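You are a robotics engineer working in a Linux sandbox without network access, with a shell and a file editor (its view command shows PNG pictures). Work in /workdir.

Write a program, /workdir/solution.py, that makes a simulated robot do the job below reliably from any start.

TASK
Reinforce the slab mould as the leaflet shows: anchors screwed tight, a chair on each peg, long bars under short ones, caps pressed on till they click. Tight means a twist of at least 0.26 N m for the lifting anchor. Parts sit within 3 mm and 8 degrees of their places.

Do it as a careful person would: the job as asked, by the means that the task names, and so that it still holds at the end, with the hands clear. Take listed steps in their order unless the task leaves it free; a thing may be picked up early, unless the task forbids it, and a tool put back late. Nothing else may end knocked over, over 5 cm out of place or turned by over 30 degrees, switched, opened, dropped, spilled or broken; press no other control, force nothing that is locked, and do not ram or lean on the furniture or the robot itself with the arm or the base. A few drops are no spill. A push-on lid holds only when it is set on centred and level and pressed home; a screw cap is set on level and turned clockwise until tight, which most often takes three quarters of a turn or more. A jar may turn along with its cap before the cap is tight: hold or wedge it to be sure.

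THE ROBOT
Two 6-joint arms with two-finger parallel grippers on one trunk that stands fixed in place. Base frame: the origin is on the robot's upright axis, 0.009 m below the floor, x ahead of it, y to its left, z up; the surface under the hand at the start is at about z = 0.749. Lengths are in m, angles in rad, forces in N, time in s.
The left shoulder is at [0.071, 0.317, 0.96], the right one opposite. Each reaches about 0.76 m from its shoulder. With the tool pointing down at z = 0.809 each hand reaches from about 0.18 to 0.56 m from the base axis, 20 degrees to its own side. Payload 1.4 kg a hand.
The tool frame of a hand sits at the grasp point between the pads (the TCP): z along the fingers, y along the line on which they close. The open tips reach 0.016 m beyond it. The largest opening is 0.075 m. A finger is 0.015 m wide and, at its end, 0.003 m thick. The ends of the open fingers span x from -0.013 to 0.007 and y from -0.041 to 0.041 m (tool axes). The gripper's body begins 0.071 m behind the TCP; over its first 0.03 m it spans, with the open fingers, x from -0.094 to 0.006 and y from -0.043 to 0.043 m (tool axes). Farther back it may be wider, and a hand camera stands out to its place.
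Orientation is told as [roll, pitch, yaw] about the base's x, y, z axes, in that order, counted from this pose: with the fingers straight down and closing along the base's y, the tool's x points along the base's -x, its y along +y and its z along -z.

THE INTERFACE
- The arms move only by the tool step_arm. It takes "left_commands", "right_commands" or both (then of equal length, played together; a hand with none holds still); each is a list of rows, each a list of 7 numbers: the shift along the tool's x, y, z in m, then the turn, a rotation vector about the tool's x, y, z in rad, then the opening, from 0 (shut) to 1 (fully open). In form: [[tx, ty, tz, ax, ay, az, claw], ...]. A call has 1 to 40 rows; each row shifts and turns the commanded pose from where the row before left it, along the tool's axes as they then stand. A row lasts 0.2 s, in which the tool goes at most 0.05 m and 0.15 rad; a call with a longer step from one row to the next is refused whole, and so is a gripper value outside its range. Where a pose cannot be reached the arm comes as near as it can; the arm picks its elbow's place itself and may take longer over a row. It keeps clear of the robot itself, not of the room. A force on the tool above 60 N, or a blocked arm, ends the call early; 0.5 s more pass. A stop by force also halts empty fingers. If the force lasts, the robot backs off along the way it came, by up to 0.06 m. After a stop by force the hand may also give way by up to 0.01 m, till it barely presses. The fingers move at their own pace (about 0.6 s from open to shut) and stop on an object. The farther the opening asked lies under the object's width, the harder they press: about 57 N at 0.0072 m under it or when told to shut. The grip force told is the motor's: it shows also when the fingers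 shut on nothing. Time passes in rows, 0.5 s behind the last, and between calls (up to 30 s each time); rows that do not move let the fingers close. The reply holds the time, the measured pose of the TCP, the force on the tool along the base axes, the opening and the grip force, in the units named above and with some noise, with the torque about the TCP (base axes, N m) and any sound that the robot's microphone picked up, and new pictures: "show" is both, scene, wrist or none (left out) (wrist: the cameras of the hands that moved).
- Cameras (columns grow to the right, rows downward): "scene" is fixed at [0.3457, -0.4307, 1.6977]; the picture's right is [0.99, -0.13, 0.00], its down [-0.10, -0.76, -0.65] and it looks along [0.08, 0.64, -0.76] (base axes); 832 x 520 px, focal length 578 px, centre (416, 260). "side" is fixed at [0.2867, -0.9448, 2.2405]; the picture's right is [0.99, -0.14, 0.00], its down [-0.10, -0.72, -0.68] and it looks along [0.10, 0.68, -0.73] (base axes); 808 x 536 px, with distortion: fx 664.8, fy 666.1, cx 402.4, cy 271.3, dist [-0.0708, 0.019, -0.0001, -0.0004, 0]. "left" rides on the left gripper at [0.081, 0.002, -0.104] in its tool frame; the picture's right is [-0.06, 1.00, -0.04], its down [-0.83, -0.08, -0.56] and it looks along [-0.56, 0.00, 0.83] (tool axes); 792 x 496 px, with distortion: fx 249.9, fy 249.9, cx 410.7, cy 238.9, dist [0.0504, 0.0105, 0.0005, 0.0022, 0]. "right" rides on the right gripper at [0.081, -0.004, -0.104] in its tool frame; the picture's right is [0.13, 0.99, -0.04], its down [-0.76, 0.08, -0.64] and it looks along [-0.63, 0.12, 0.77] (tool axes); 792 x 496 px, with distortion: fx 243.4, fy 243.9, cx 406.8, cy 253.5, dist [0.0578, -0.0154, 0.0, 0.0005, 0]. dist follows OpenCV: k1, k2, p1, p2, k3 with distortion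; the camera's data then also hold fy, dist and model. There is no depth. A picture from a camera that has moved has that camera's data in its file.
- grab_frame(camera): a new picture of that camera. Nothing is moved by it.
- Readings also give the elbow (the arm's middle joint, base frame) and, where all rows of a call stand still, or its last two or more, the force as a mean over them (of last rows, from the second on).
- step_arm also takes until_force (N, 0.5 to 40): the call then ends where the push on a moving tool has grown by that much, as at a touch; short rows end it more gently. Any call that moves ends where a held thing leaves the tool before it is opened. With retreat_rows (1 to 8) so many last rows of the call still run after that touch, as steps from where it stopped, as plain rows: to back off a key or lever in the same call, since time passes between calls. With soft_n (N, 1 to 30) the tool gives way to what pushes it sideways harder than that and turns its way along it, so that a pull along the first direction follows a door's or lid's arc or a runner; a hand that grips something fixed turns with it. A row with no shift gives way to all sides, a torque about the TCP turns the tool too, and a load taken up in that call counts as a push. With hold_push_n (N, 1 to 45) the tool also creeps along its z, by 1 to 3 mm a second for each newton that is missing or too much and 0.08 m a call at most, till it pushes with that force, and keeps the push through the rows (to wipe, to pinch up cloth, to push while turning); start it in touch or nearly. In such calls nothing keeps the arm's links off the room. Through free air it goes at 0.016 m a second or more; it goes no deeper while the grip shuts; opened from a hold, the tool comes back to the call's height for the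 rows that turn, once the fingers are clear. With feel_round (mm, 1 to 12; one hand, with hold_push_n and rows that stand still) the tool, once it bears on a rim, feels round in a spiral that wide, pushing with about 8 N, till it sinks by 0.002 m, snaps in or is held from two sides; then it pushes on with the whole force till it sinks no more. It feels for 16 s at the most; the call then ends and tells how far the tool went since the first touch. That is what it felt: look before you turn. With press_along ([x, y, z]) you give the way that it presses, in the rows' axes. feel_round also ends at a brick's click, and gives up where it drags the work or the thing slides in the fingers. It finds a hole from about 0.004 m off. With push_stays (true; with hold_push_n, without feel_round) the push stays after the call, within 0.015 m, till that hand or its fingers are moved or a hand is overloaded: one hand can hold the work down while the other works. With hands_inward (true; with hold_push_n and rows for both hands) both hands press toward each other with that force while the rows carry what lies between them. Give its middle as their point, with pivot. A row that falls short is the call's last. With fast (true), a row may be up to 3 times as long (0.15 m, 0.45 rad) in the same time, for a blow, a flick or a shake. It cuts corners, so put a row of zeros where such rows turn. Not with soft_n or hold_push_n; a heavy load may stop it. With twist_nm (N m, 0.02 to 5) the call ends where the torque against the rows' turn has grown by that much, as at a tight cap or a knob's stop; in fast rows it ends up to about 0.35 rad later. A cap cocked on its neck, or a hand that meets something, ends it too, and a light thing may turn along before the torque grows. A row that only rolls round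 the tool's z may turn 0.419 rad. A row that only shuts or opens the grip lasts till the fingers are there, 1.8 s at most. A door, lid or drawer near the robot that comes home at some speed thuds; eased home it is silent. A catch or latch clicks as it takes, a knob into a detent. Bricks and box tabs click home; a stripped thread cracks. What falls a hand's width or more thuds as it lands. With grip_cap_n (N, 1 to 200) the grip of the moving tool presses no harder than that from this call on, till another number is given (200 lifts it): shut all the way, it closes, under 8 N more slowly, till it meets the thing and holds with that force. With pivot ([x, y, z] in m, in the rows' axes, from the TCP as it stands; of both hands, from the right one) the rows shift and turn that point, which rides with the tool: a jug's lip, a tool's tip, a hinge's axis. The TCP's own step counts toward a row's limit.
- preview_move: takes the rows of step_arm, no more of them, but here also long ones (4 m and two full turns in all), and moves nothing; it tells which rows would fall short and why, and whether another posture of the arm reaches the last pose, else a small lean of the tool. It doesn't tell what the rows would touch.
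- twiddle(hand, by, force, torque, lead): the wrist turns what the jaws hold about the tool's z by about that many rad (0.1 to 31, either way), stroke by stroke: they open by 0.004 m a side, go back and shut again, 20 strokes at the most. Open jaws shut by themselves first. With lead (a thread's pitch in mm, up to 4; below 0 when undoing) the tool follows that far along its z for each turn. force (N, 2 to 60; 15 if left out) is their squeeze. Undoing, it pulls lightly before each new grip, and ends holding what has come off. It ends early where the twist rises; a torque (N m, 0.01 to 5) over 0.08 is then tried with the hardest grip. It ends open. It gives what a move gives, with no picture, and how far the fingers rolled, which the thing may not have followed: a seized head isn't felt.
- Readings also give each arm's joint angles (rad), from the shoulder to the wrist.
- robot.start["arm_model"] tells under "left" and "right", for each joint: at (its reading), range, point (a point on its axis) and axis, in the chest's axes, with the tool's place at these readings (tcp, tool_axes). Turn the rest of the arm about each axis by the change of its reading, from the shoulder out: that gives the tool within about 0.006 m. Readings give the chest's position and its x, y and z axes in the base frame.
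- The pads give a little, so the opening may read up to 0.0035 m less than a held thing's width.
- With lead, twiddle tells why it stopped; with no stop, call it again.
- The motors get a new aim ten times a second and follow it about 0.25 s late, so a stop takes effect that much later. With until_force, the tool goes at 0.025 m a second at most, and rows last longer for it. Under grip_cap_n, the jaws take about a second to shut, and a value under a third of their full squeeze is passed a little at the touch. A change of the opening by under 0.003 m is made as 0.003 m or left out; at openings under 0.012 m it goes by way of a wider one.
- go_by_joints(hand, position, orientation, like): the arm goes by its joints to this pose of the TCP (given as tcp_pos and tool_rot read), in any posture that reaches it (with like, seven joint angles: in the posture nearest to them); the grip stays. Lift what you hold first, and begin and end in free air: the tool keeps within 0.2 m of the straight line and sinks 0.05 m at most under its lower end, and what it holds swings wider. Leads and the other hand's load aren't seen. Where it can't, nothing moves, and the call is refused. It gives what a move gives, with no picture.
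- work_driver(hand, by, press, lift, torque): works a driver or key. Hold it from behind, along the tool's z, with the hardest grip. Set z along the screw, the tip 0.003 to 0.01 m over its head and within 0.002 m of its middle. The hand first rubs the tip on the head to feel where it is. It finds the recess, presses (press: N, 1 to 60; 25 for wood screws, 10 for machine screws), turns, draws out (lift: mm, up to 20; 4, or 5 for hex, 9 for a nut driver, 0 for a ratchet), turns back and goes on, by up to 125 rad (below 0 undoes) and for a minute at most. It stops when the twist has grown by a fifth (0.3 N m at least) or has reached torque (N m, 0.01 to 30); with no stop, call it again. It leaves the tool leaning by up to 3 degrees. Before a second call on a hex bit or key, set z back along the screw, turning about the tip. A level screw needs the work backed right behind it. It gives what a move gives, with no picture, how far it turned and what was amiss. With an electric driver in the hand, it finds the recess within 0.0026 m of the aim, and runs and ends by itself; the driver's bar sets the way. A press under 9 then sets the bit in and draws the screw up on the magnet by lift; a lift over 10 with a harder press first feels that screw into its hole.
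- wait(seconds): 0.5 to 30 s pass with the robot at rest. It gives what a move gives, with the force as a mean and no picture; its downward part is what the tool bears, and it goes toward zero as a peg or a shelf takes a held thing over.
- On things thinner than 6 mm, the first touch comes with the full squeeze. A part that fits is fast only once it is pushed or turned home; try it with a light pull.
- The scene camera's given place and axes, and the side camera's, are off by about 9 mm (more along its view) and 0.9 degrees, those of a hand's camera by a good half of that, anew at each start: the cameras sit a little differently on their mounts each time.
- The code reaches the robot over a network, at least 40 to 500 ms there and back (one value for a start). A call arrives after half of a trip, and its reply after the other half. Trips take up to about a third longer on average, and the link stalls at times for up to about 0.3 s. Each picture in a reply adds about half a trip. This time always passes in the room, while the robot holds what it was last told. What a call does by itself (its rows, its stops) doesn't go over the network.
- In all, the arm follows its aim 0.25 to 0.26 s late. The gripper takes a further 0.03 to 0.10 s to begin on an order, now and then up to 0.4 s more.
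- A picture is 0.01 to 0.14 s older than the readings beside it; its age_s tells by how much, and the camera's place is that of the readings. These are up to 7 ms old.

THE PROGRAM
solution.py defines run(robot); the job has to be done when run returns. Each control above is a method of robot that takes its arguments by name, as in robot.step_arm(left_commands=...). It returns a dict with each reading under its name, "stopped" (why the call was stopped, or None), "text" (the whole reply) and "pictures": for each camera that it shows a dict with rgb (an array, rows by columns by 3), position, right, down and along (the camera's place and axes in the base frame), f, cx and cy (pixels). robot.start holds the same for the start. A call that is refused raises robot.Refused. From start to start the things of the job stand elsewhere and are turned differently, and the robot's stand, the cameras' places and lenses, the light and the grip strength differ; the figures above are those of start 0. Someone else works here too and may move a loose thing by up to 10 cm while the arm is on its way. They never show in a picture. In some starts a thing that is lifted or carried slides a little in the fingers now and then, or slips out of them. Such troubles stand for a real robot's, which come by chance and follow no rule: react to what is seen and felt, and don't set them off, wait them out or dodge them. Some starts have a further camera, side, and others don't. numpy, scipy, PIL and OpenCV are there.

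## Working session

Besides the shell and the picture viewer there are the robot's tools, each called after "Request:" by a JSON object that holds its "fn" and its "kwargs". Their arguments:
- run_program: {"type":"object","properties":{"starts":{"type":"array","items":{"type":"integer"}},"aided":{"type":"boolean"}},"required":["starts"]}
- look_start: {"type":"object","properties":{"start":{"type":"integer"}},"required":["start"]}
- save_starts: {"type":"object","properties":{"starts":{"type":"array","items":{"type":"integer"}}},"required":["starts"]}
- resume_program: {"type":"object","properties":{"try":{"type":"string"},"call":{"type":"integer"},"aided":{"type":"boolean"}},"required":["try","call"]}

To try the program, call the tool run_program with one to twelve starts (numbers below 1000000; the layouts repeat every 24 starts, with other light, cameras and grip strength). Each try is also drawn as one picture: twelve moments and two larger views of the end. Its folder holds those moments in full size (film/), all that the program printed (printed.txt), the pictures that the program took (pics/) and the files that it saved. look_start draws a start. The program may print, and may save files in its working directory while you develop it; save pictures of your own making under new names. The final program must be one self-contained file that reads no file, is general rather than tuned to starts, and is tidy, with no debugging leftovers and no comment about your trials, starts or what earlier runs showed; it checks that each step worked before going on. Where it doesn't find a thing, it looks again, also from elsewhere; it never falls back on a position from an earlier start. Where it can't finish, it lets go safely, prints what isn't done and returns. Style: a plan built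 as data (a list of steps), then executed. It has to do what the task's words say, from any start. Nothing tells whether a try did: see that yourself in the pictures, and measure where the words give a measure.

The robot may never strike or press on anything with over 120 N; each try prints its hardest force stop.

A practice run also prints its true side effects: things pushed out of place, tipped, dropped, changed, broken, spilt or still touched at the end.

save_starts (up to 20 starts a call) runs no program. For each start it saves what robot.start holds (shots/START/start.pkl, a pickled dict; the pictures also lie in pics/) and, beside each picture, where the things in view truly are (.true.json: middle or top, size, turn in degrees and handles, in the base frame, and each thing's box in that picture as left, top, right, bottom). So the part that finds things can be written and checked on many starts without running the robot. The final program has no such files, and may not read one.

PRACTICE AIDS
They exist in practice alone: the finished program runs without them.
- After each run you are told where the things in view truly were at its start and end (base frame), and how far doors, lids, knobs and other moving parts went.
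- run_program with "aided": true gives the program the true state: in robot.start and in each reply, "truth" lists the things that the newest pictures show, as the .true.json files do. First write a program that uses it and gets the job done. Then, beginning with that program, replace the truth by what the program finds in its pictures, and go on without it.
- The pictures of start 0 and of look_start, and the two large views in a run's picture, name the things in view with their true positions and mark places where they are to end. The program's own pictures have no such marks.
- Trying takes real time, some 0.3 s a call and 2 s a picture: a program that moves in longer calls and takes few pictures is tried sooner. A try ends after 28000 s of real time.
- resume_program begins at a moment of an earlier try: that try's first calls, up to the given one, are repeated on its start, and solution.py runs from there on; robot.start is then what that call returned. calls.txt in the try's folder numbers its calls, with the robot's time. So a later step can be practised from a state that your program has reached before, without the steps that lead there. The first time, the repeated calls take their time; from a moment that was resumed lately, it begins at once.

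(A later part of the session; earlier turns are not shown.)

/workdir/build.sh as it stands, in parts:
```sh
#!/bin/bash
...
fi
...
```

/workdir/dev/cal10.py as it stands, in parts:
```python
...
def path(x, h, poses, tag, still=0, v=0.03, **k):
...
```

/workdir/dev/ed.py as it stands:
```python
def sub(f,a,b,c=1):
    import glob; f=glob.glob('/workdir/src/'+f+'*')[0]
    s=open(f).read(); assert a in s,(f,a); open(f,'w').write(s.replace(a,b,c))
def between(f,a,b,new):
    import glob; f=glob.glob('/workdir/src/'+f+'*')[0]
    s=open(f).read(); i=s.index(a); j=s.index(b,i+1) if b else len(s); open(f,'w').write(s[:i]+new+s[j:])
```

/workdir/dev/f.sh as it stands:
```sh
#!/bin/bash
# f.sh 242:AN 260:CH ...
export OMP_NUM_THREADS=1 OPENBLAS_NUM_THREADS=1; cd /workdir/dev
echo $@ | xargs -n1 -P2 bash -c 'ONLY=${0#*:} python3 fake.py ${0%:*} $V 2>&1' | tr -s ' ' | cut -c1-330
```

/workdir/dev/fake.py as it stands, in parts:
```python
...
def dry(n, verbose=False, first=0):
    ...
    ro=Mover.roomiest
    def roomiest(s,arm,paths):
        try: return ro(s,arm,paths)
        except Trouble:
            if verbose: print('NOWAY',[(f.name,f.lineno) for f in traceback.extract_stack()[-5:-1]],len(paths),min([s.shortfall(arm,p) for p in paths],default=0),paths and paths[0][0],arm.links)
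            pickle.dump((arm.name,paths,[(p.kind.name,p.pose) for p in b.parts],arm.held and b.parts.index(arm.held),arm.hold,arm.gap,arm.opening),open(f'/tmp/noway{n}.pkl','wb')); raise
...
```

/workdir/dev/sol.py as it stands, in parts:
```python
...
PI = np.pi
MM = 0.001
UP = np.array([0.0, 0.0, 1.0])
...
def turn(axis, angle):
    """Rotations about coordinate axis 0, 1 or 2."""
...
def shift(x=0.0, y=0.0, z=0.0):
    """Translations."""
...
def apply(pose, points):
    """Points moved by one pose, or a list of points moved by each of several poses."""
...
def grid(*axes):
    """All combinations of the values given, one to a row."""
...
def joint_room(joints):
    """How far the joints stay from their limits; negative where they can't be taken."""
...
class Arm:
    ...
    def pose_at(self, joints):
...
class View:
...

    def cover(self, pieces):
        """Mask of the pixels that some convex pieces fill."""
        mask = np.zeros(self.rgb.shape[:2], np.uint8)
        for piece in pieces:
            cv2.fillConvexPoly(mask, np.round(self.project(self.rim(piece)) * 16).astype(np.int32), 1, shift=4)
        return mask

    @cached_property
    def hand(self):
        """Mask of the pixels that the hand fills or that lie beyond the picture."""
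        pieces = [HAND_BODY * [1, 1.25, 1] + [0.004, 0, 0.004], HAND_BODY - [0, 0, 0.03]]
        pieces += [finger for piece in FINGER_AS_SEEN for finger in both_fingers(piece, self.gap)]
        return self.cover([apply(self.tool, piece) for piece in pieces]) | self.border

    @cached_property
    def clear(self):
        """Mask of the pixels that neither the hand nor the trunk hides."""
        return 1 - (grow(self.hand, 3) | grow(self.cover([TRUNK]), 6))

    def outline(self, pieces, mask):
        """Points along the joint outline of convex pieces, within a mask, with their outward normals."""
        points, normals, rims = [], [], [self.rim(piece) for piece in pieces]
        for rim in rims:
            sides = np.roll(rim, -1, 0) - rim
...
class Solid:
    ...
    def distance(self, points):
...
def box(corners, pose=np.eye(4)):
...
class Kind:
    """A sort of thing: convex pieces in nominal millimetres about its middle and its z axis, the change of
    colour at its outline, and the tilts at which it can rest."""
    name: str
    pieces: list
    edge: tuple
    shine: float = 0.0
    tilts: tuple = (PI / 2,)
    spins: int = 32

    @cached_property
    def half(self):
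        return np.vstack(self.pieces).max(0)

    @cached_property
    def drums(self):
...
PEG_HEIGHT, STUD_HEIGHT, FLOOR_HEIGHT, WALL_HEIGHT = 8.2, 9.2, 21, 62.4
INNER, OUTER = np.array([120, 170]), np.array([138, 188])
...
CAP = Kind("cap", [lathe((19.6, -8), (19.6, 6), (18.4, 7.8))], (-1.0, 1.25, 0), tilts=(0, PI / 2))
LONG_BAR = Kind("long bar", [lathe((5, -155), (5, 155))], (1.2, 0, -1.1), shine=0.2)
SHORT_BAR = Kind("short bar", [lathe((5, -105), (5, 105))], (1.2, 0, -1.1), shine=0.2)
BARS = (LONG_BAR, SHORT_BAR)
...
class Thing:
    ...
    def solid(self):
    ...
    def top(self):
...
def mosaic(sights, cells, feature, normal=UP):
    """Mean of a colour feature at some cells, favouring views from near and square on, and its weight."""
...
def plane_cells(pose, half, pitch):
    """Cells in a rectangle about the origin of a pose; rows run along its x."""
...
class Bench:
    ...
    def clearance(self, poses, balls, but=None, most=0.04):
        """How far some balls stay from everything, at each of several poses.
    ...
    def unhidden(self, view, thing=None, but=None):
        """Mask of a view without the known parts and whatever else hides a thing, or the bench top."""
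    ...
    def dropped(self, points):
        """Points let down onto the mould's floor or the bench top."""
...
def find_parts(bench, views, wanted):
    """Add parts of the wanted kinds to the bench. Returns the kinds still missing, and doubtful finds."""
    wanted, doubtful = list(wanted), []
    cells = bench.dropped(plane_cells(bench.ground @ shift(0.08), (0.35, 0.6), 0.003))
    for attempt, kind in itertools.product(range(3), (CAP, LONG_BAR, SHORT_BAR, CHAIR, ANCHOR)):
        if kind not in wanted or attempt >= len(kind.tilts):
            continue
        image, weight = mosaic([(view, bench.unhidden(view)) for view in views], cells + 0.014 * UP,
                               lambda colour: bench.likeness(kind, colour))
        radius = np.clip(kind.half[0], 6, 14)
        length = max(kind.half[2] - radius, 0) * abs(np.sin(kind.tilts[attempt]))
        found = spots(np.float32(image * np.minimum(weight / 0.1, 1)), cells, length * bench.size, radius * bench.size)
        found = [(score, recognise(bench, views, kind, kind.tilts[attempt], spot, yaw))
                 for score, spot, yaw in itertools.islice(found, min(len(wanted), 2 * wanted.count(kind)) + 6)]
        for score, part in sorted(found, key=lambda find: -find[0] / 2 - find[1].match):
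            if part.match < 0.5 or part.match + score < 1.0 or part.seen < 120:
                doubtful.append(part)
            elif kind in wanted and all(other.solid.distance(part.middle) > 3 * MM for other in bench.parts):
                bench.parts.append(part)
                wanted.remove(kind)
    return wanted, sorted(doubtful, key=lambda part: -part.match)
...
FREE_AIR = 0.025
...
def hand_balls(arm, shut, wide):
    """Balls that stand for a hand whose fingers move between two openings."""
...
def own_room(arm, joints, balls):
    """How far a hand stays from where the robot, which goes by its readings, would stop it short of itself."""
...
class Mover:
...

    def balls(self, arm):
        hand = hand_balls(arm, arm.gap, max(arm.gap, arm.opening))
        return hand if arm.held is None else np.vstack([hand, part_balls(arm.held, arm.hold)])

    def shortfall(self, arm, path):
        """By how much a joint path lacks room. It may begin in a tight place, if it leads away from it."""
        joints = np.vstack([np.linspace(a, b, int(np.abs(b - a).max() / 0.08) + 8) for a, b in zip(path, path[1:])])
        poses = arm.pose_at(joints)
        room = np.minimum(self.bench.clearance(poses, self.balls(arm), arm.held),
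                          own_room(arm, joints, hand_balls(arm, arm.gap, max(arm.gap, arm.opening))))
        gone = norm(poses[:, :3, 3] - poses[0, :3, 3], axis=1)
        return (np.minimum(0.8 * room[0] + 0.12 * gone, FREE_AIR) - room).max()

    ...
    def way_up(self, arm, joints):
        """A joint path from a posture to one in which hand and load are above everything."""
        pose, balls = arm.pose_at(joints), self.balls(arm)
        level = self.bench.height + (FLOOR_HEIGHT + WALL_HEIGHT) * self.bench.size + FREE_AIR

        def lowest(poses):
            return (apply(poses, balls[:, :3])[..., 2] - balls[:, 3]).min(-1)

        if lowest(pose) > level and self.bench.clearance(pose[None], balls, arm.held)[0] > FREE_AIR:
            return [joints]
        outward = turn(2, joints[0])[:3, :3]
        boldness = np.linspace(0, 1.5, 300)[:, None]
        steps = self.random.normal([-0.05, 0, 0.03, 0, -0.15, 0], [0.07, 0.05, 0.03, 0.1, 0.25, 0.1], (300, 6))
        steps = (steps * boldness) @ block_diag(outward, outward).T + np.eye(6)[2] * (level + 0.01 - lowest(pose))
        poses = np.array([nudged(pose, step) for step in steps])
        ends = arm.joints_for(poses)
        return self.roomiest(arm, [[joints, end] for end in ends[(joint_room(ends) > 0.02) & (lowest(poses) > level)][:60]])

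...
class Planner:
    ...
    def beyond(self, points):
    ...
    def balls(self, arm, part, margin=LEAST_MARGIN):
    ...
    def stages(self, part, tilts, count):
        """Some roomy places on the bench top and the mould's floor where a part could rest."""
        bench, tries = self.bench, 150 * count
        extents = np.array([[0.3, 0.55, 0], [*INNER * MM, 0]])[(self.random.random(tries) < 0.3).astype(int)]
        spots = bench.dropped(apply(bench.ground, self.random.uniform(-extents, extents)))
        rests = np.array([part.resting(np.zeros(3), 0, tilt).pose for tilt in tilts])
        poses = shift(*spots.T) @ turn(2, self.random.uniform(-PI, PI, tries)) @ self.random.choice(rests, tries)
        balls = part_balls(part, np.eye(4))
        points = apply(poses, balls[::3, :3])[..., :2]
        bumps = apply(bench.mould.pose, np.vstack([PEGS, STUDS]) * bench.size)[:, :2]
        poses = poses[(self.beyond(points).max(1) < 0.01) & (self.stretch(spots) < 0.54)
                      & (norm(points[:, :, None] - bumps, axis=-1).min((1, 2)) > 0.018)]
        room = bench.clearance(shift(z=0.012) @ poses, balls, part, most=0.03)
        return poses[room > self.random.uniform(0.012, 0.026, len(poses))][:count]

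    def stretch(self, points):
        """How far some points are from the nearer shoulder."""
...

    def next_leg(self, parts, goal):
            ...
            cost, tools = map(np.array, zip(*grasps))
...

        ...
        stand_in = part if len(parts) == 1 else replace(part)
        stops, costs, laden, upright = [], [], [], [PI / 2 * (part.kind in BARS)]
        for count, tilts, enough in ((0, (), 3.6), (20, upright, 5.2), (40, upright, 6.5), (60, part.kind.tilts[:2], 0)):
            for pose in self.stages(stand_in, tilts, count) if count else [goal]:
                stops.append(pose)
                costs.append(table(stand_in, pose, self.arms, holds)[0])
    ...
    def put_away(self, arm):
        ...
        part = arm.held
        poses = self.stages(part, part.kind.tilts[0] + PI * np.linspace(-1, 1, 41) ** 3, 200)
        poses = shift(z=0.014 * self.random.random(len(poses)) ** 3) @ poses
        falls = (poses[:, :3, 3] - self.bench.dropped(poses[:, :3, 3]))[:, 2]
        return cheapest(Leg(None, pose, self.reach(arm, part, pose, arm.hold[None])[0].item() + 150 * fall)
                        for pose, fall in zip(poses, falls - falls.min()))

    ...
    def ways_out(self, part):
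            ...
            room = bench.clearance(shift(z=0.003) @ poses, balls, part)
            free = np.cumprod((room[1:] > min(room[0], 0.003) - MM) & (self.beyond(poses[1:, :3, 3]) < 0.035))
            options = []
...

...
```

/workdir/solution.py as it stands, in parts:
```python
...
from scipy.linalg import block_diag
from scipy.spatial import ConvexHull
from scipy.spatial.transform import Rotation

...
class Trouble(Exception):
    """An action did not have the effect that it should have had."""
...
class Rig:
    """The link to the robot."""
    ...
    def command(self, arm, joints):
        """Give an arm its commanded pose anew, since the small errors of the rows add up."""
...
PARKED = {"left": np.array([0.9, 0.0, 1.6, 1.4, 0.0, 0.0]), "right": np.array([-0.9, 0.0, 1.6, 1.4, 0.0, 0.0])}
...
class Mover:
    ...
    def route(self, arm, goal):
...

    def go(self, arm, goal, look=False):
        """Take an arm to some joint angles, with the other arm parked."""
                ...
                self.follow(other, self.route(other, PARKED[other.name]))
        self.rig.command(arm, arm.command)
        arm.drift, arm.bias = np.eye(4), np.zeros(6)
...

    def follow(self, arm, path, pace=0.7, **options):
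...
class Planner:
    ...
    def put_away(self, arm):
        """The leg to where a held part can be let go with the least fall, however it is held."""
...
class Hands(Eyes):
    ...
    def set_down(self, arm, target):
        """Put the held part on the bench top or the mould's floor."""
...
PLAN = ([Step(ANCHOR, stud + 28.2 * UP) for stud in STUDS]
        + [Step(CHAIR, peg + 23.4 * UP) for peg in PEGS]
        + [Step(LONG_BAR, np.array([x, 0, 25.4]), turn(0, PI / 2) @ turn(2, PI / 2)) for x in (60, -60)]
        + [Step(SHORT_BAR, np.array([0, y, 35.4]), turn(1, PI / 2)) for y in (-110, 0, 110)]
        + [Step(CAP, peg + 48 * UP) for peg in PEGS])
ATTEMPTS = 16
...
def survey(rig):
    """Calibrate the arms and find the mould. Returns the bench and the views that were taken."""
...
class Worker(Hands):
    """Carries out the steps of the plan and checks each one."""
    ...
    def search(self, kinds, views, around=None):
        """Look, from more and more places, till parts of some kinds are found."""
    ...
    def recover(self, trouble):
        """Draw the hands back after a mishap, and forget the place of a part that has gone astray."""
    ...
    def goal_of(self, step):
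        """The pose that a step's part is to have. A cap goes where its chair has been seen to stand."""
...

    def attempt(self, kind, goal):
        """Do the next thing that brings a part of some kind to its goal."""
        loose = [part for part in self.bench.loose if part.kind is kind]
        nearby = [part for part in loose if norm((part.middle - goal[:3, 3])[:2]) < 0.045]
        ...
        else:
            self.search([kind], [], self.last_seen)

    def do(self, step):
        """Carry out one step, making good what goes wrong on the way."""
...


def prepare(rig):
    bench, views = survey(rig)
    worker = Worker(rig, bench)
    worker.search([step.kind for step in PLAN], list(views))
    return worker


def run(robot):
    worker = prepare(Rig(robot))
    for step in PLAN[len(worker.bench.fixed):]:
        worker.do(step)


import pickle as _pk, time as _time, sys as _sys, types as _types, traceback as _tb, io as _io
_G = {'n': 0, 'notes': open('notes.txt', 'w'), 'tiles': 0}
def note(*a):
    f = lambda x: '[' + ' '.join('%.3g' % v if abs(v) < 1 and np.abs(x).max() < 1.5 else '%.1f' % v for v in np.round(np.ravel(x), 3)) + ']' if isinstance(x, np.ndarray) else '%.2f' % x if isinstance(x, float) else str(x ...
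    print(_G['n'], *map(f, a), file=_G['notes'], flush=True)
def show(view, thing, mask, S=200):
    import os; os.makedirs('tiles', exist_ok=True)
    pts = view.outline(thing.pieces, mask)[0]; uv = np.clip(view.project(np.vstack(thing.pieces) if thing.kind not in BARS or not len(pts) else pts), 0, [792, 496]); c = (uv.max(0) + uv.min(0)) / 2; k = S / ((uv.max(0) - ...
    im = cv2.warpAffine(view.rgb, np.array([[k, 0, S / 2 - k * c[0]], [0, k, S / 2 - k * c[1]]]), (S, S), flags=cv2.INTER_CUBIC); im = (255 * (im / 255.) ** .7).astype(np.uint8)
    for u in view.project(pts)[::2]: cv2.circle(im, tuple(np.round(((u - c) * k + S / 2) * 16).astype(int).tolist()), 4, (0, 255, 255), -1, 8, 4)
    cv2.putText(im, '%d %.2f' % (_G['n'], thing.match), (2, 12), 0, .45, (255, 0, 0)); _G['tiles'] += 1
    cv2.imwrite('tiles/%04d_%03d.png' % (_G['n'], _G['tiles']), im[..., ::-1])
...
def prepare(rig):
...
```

View /workdir/v/a.png

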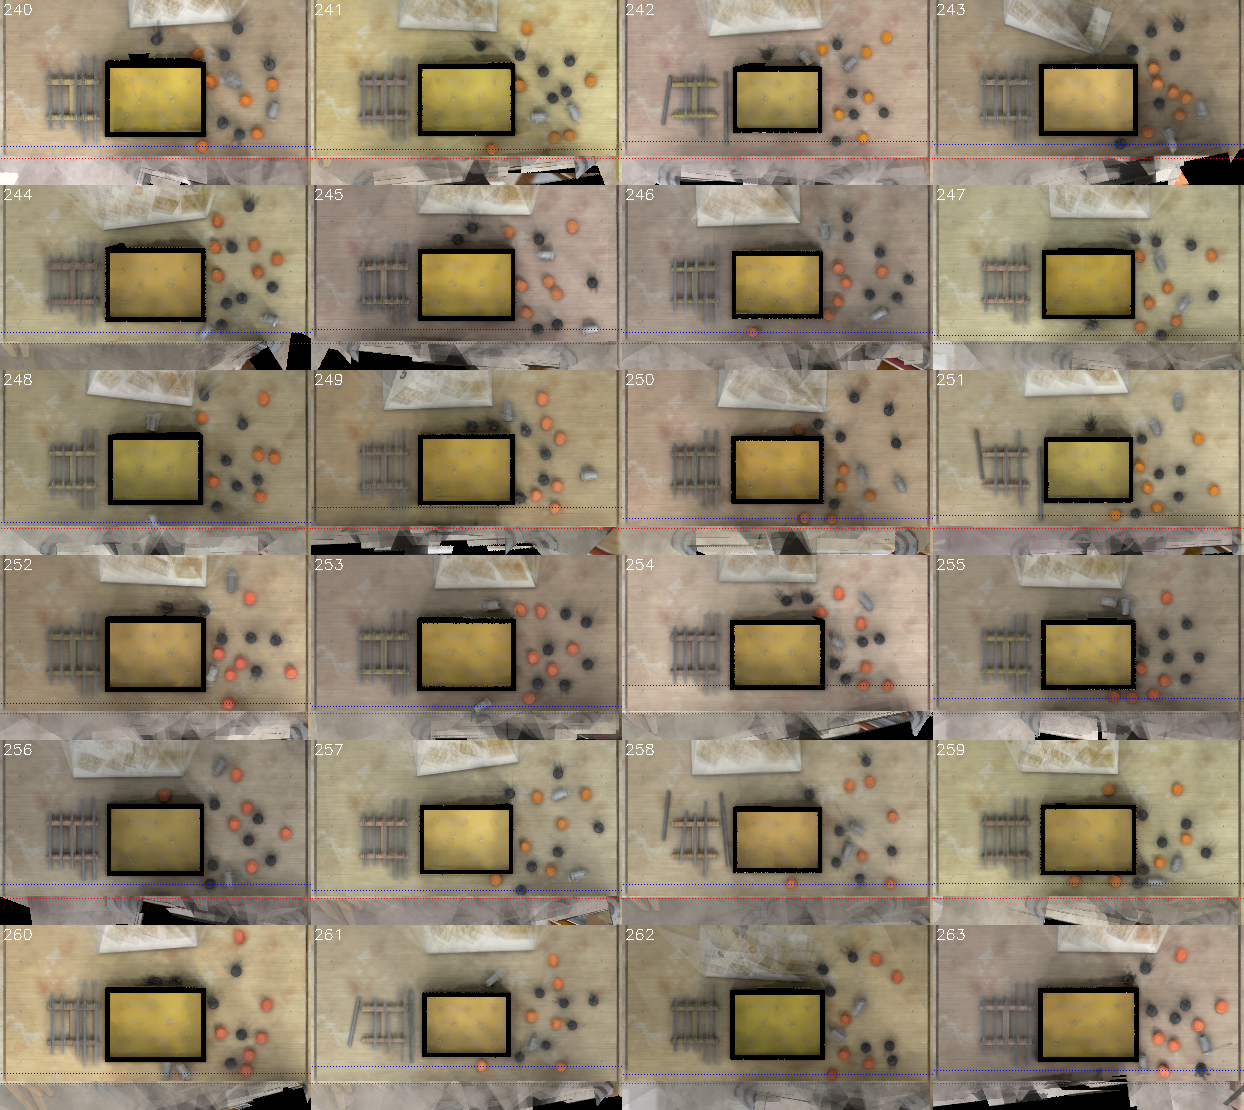

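```bash
cd /workdir/dev; python3 - <<'E'
from ed import *
between('s8a','    @cached_property\n    def limits','    def balls','''    @cached_property
    def limits(self):
        """The rectangle, square to the mould, round all that stood on the bench at first. There surely is a top."""
        bench = self.bench
        corners = [solid.corners for solid in bench.walls + bench.rack] + [part.middle for part in bench.parts]
        foot = bench.leaflet.corners[np.argsort(bench.leaflet.corners[:, 2])[:4]]
        return box(np.quantile(apply(inv(bench.ground), np.vstack([*corners, foot])), [0, 1], 0) + [-UP, UP], bench.ground)

''')
sub('s8a',"points = apply(poses, balls[::3, :3])[..., :2]","points = apply(poses, balls[::3, :3])")
sub('s8a',"(self.beyond(points).max(1) < 0.01)","(self.limits.distance(points).max(1) < -0.01)")
sub('s8a',"norm(points[:, :, None] - bumps","norm(points[:, :, None, :2] - bumps")
sub('s8a',"(self.beyond(poses[1:, :3, 3]) < 0.035)","(self.limits.distance(poses[1:, :3, 3]) < MM)")
sub('s8a','''    def stretch(''','''    def perches(self, bar, count):
        """Some places where a bar would lie across the mould's walls, even if it rolled a little."""
        bench, tries = self.bench, 40 * count
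        radius, _, half = bar.solid.half
        spots = shift(*self.random.uniform(-INNER, INNER, (tries, 2)).T * bench.size, WALL_HEIGHT * bench.size + radius)
        poses = bench.mould.pose @ spots @ turn(2, self.random.uniform(0, PI, tries)) @ turn(1, PI / 2)
        under = apply(poses, grid([radius + MM], [-0.015, 0.015], np.outer([-half, half], np.arange(4, 15) / 16).ravel()))
        borne = np.min([wall.distance(under) for wall in bench.walls], 0) < 0
        return poses[borne.reshape(tries, 4, -1).any(2).all(1)][:count]

    def stretch(''')
sub('s8a','''        stops, costs, laden, upright = [], [], [], [PI / 2 * (part.kind in BARS)]
        for count, tilts, enough in ((0, (), 3.6), (20, upright, 5.2), (40, upright, 6.5), (60, part.kind.tilts[:2], 0)):
            for pose in self.stages(stand_in, tilts, count) if count else [goal]:
''','''        stops, costs, laden = [], [], []
        for count, tilts, enough in ((0, [0], 3.6), (20, [0], 5.2), (40, [0], 6.5), (60, part.kind.tilts[:2], 0)):
            stages = self.perches(part, count) if count and part.kind in BARS else self.stages(stand_in, tilts, count)
            for pose in stages if count else [goal]:
''')
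sub('s8a',"poses = self.stages(part, part.kind.tilts[0] + PI * np.linspace(-1, 1, 41) ** 3, 200)\n","""poses = self.stages(part, part.kind.tilts[0] + PI * np.linspace(-1, 1, 41) ** 3, 200)
        poses = np.vstack([poses, self.perches(part, 40)]) if part.kind in BARS else poses
""")
sub('s8a',"        falls = (poses[:, :3, 3] - self.bench.dropped(poses[:, :3, 3]))[:, 2]\n","")
sub('s8a',"        poses = shift(z=0.014 * self.random.random(len(poses)) ** 3) @ poses\n","""        lifts = 0.014 * self.random.random(len(poses)) ** 3
        falls = lifts - (poses[:, 2, :3] @ np.vstack(part.kind.pieces).T).min(1) * part.size
""")
sub('s8a',"zip(poses, falls - falls.min())","zip(shift(z=lifts) @ poses, falls - falls.min())")

between('s7','    def shortfall(','    def roomiest','''    def room(self, arm, joints):
        """How far hand and load stay from everything in each of some postures."""
        return np.minimum(self.bench.clearance(arm.pose_at(joints), self.balls(arm), arm.held),
                          own_room(arm, joints, hand_balls(arm, arm.gap, max(arm.gap, arm.opening))))

    def shortfall(self, arm, path):
        """By how much a joint path lacks room. It may begin in a tight place, if it leads away from it."""
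        joints = np.vstack([np.linspace(a, b, int(np.abs(b - a).max() / 0.08) + 8) for a, b in zip(path, path[1:])])
        room, places = self.room(arm, joints), arm.pose_at(joints)[:, :3, 3]
        return (np.minimum(0.8 * room[0] + 0.12 * norm(places - places[0], axis=1), FREE_AIR) - room).max()

''')
sub('s7',"self.bench.clearance(pose[None], balls, arm.held)[0] > FREE_AIR","self.room(arm, joints[None])[0] > FREE_AIR")
sub('s7',"        return self.roomiest(arm, [[joints, end] for end in ends[(joint_room(ends) > 0.02) & (lowest(poses) > level)][:60]])",
"""        ends = ends[(joint_room(ends) > 0.02) & (lowest(poses) > level)]
        return self.roomiest(arm, [[joints, end] for end in ends[self.room(arm, ends) > FREE_AIR][:80]])""")

sub('s5','(1.2, 0, -1.1), shine=0.2)','(1.2, 0, -1.1), shine=0.2, tilts=(PI / 2,) * 3)',2)
sub('s5','    tilts: tuple = (PI / 2,)','    tilts: tuple = (0,)')
sub('s6','''    cells = bench.dropped(plane_cells(bench.ground @ shift(0.08), (0.35, 0.6), 0.003))
''','''    plane = plane_cells(bench.mould.pose @ shift(0.08), (0.35, 0.6), 0.003)
    levels = [bench.dropped(plane), plane + 18 * bench.size * UP, plane + 52 * bench.size * UP]
''')
sub('s6','''        image, weight = mosaic([(view, bench.unhidden(view)) for view in views], cells''','''        cells = levels[attempt if kind in BARS else 0]
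        image, weight = mosaic([(view, bench.unhidden(view)) for view in views], cells''')
sub('s6','''Returns the kinds still missing, and doubtful finds."""''','''Returns the kinds still missing, and doubtful finds.

    Small parts are sought at each of their tilts; bars low down, at the height of the chairs and on the walls.
    """''')
E
cd ..; ./build.sh; cd dev; time ./f.sh 244:LOSH 250:CA 260:AN 248:AN 258:LOSH 251:LOSH 242:LOSH 261:LOSH
```

```text
244 AN CH LO l5r3 l4r2 SH l4r1 l4r1 l5r2 CA | calls 187 looks 60 (0.0044, 'long bar seat settle servo') 14 s
260 AN r4r2 l7l4l1 CH LO SH CA | calls 176 looks 26 (-0.0007, 'anchor set_down let_go grip') 12 s
248 AN ODD1.6l4l3r1 ODD2.6l5l4l1 CH LO SH CA | calls 170 looks 31 (0.0044, 'anchor grasp take grip') 28 s
258 AN CH LO l3 ODD2.0l3l2 SH l1 l2 ODD2.4l3l1 CA | calls 142 looks 44 (0.0032, 'long bar grasp settle servo') 11 s
250 AN CH LO SH CA r2 r2 r3 r2 PUSH1.1r3 PUSH2.9ODD2.1r3l2 | calls 215 looks 63 (0.0023, 'cap grasp take grip') 71 s
242 AN CH LO l3 ODD2.5l3l2 SH l2 l2 l3 CA | calls 122 looks 39 (0.0033, 'long bar grasp settle servo') 9 s
251 AN CH LO l3 PUSH1.8l4l2 SH l1 l2 ODD1.5l2l1 CA | calls 148 looks 44 (0.0036, 'long bar grasp take grip') 18 s
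261 AN CH LO l3l2 l4l2 SH l2 l2 ODD2.0l3l1 CA | calls 156 looks 49 (0.0039, 'short bar grasp take grip') 11 s
real	1m32.164s
user	2m51.937s
sys	0m3.366s
```

```bash
cd /workdir/dev; python3 - <<'E'
from ed import *
between('s9','def prepare(rig)',None,'''def prepare(rig):
    bench, views = survey(rig)
    worker = Worker(rig, bench)
    worker.search([step.kind for step in PLAN], list(views))
    return worker


def run(robot):
    try:
        worker = prepare(Rig(robot))
    except Trouble as trouble:
        print(f"Nothing is done: {trouble}.")
        return
    fixed = worker.bench.fixed
    try:
        while len(fixed) < len(PLAN):
            worker.do(PLAN[len(fixed)])
    except Trouble as trouble:
        print(f"Stopped: {trouble}. Not done: {'; '.join(map(str, PLAN[len(fixed):]))}.")
    try:
        worker.persist(worker.withdraw, 4)
    except Trouble as trouble:
        print(f"The hands are not clear: {trouble}.")
''')
between('s9','    def do(self','def prepare','''    def withdraw(self):
        """Put down whatever is held and take both hands out of the way."""
        if self.rig.carrier:
            self.set_down(self.rig.carrier, self.planner.put_away(self.rig.carrier).target)
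        self.park(self.rig.arms)
        return True

    def persist(self, action, attempts):
        """Repeat an action till it tells of success, making good what goes wrong on the way."""
        trouble = None
        for _ in range(attempts):
            try:
                if trouble:
                    pending, trouble = trouble, None
                    self.recover(pending)
                if action():
                    return
            except Trouble as mishap:
                note("TROUBLE", mishap)  # DEBUG
                trouble = mishap
        raise trouble or Trouble("the part does not come to sit in its place")

    def do(self, step):
        self.persist(lambda: self.attempt(step), ATTEMPTS)


''')
sub('s9','''    def attempt(self, kind, goal):
        """Do the next thing that brings a part of some kind to its goal."""
''','''    def attempt(self, step):
        """Do the next thing that a step needs. Returns whether its part has been seen to sit as it should."""
        kind, goal, done = step.kind, self.goal_of(step), len(self.bench.fixed)
''')
sub('s9','''            self.search([kind], [], self.last_seen)
''','''            self.search([kind], [], self.last_seen)
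        return len(self.bench.fixed) > done
''')
between('s7','    def go(self','        self.rig.command(arm, arm.command)','''    def park(self, arms):
        for arm in sorted(arms, key=lambda arm: -np.abs(arm.links - PARKED[arm.name]).max()):
            if np.abs(arm.links - PARKED[arm.name]).max() > 0.1:
                self.follow(arm, self.route(arm, PARKED[arm.name]))

    def go(self, arm, goal, look=False):
        """Take an arm to some joint angles, with the other arm parked."""
        self.park([other for other in self.rig.arms if other is not arm])
''')
sub('s7',"for arm in sorted(arms, key=lambda arm: -np.abs(arm.links - PARKED[arm.name]).max()):","for arm in arms:")
sub('s1',"from scipy.spatial import ConvexHull\n","")
E
cd ..; ./build.sh; grep -n ConvexHull solution.py; cd dev; ./f.sh 243:ANCHLOSHCA 247:ANCHLOSHCA
```

```text
247 AN r4l1 r5l3l1 CH l1 l2 l2 l3 l3 PUSH0.3l2 LO l3 l3 SH l2 l2 l2 CA l2 l2 l2 l2 r3 l4 | calls 531 looks 154 (0.0032, 'chair grasp settle servo') 37 s
243 AN r6r4l1 ODD1.2r3l1 CH l2 r1 r3 r2 r2 PUSH4.6ODD2.6r3l1 LO l2 l2 SH l1 l1 l2 CA r2 r2 l3 r2 r2 r3 | calls 569 looks 152 (-0.0041, 'anchor grasp take grip') 49 s
```

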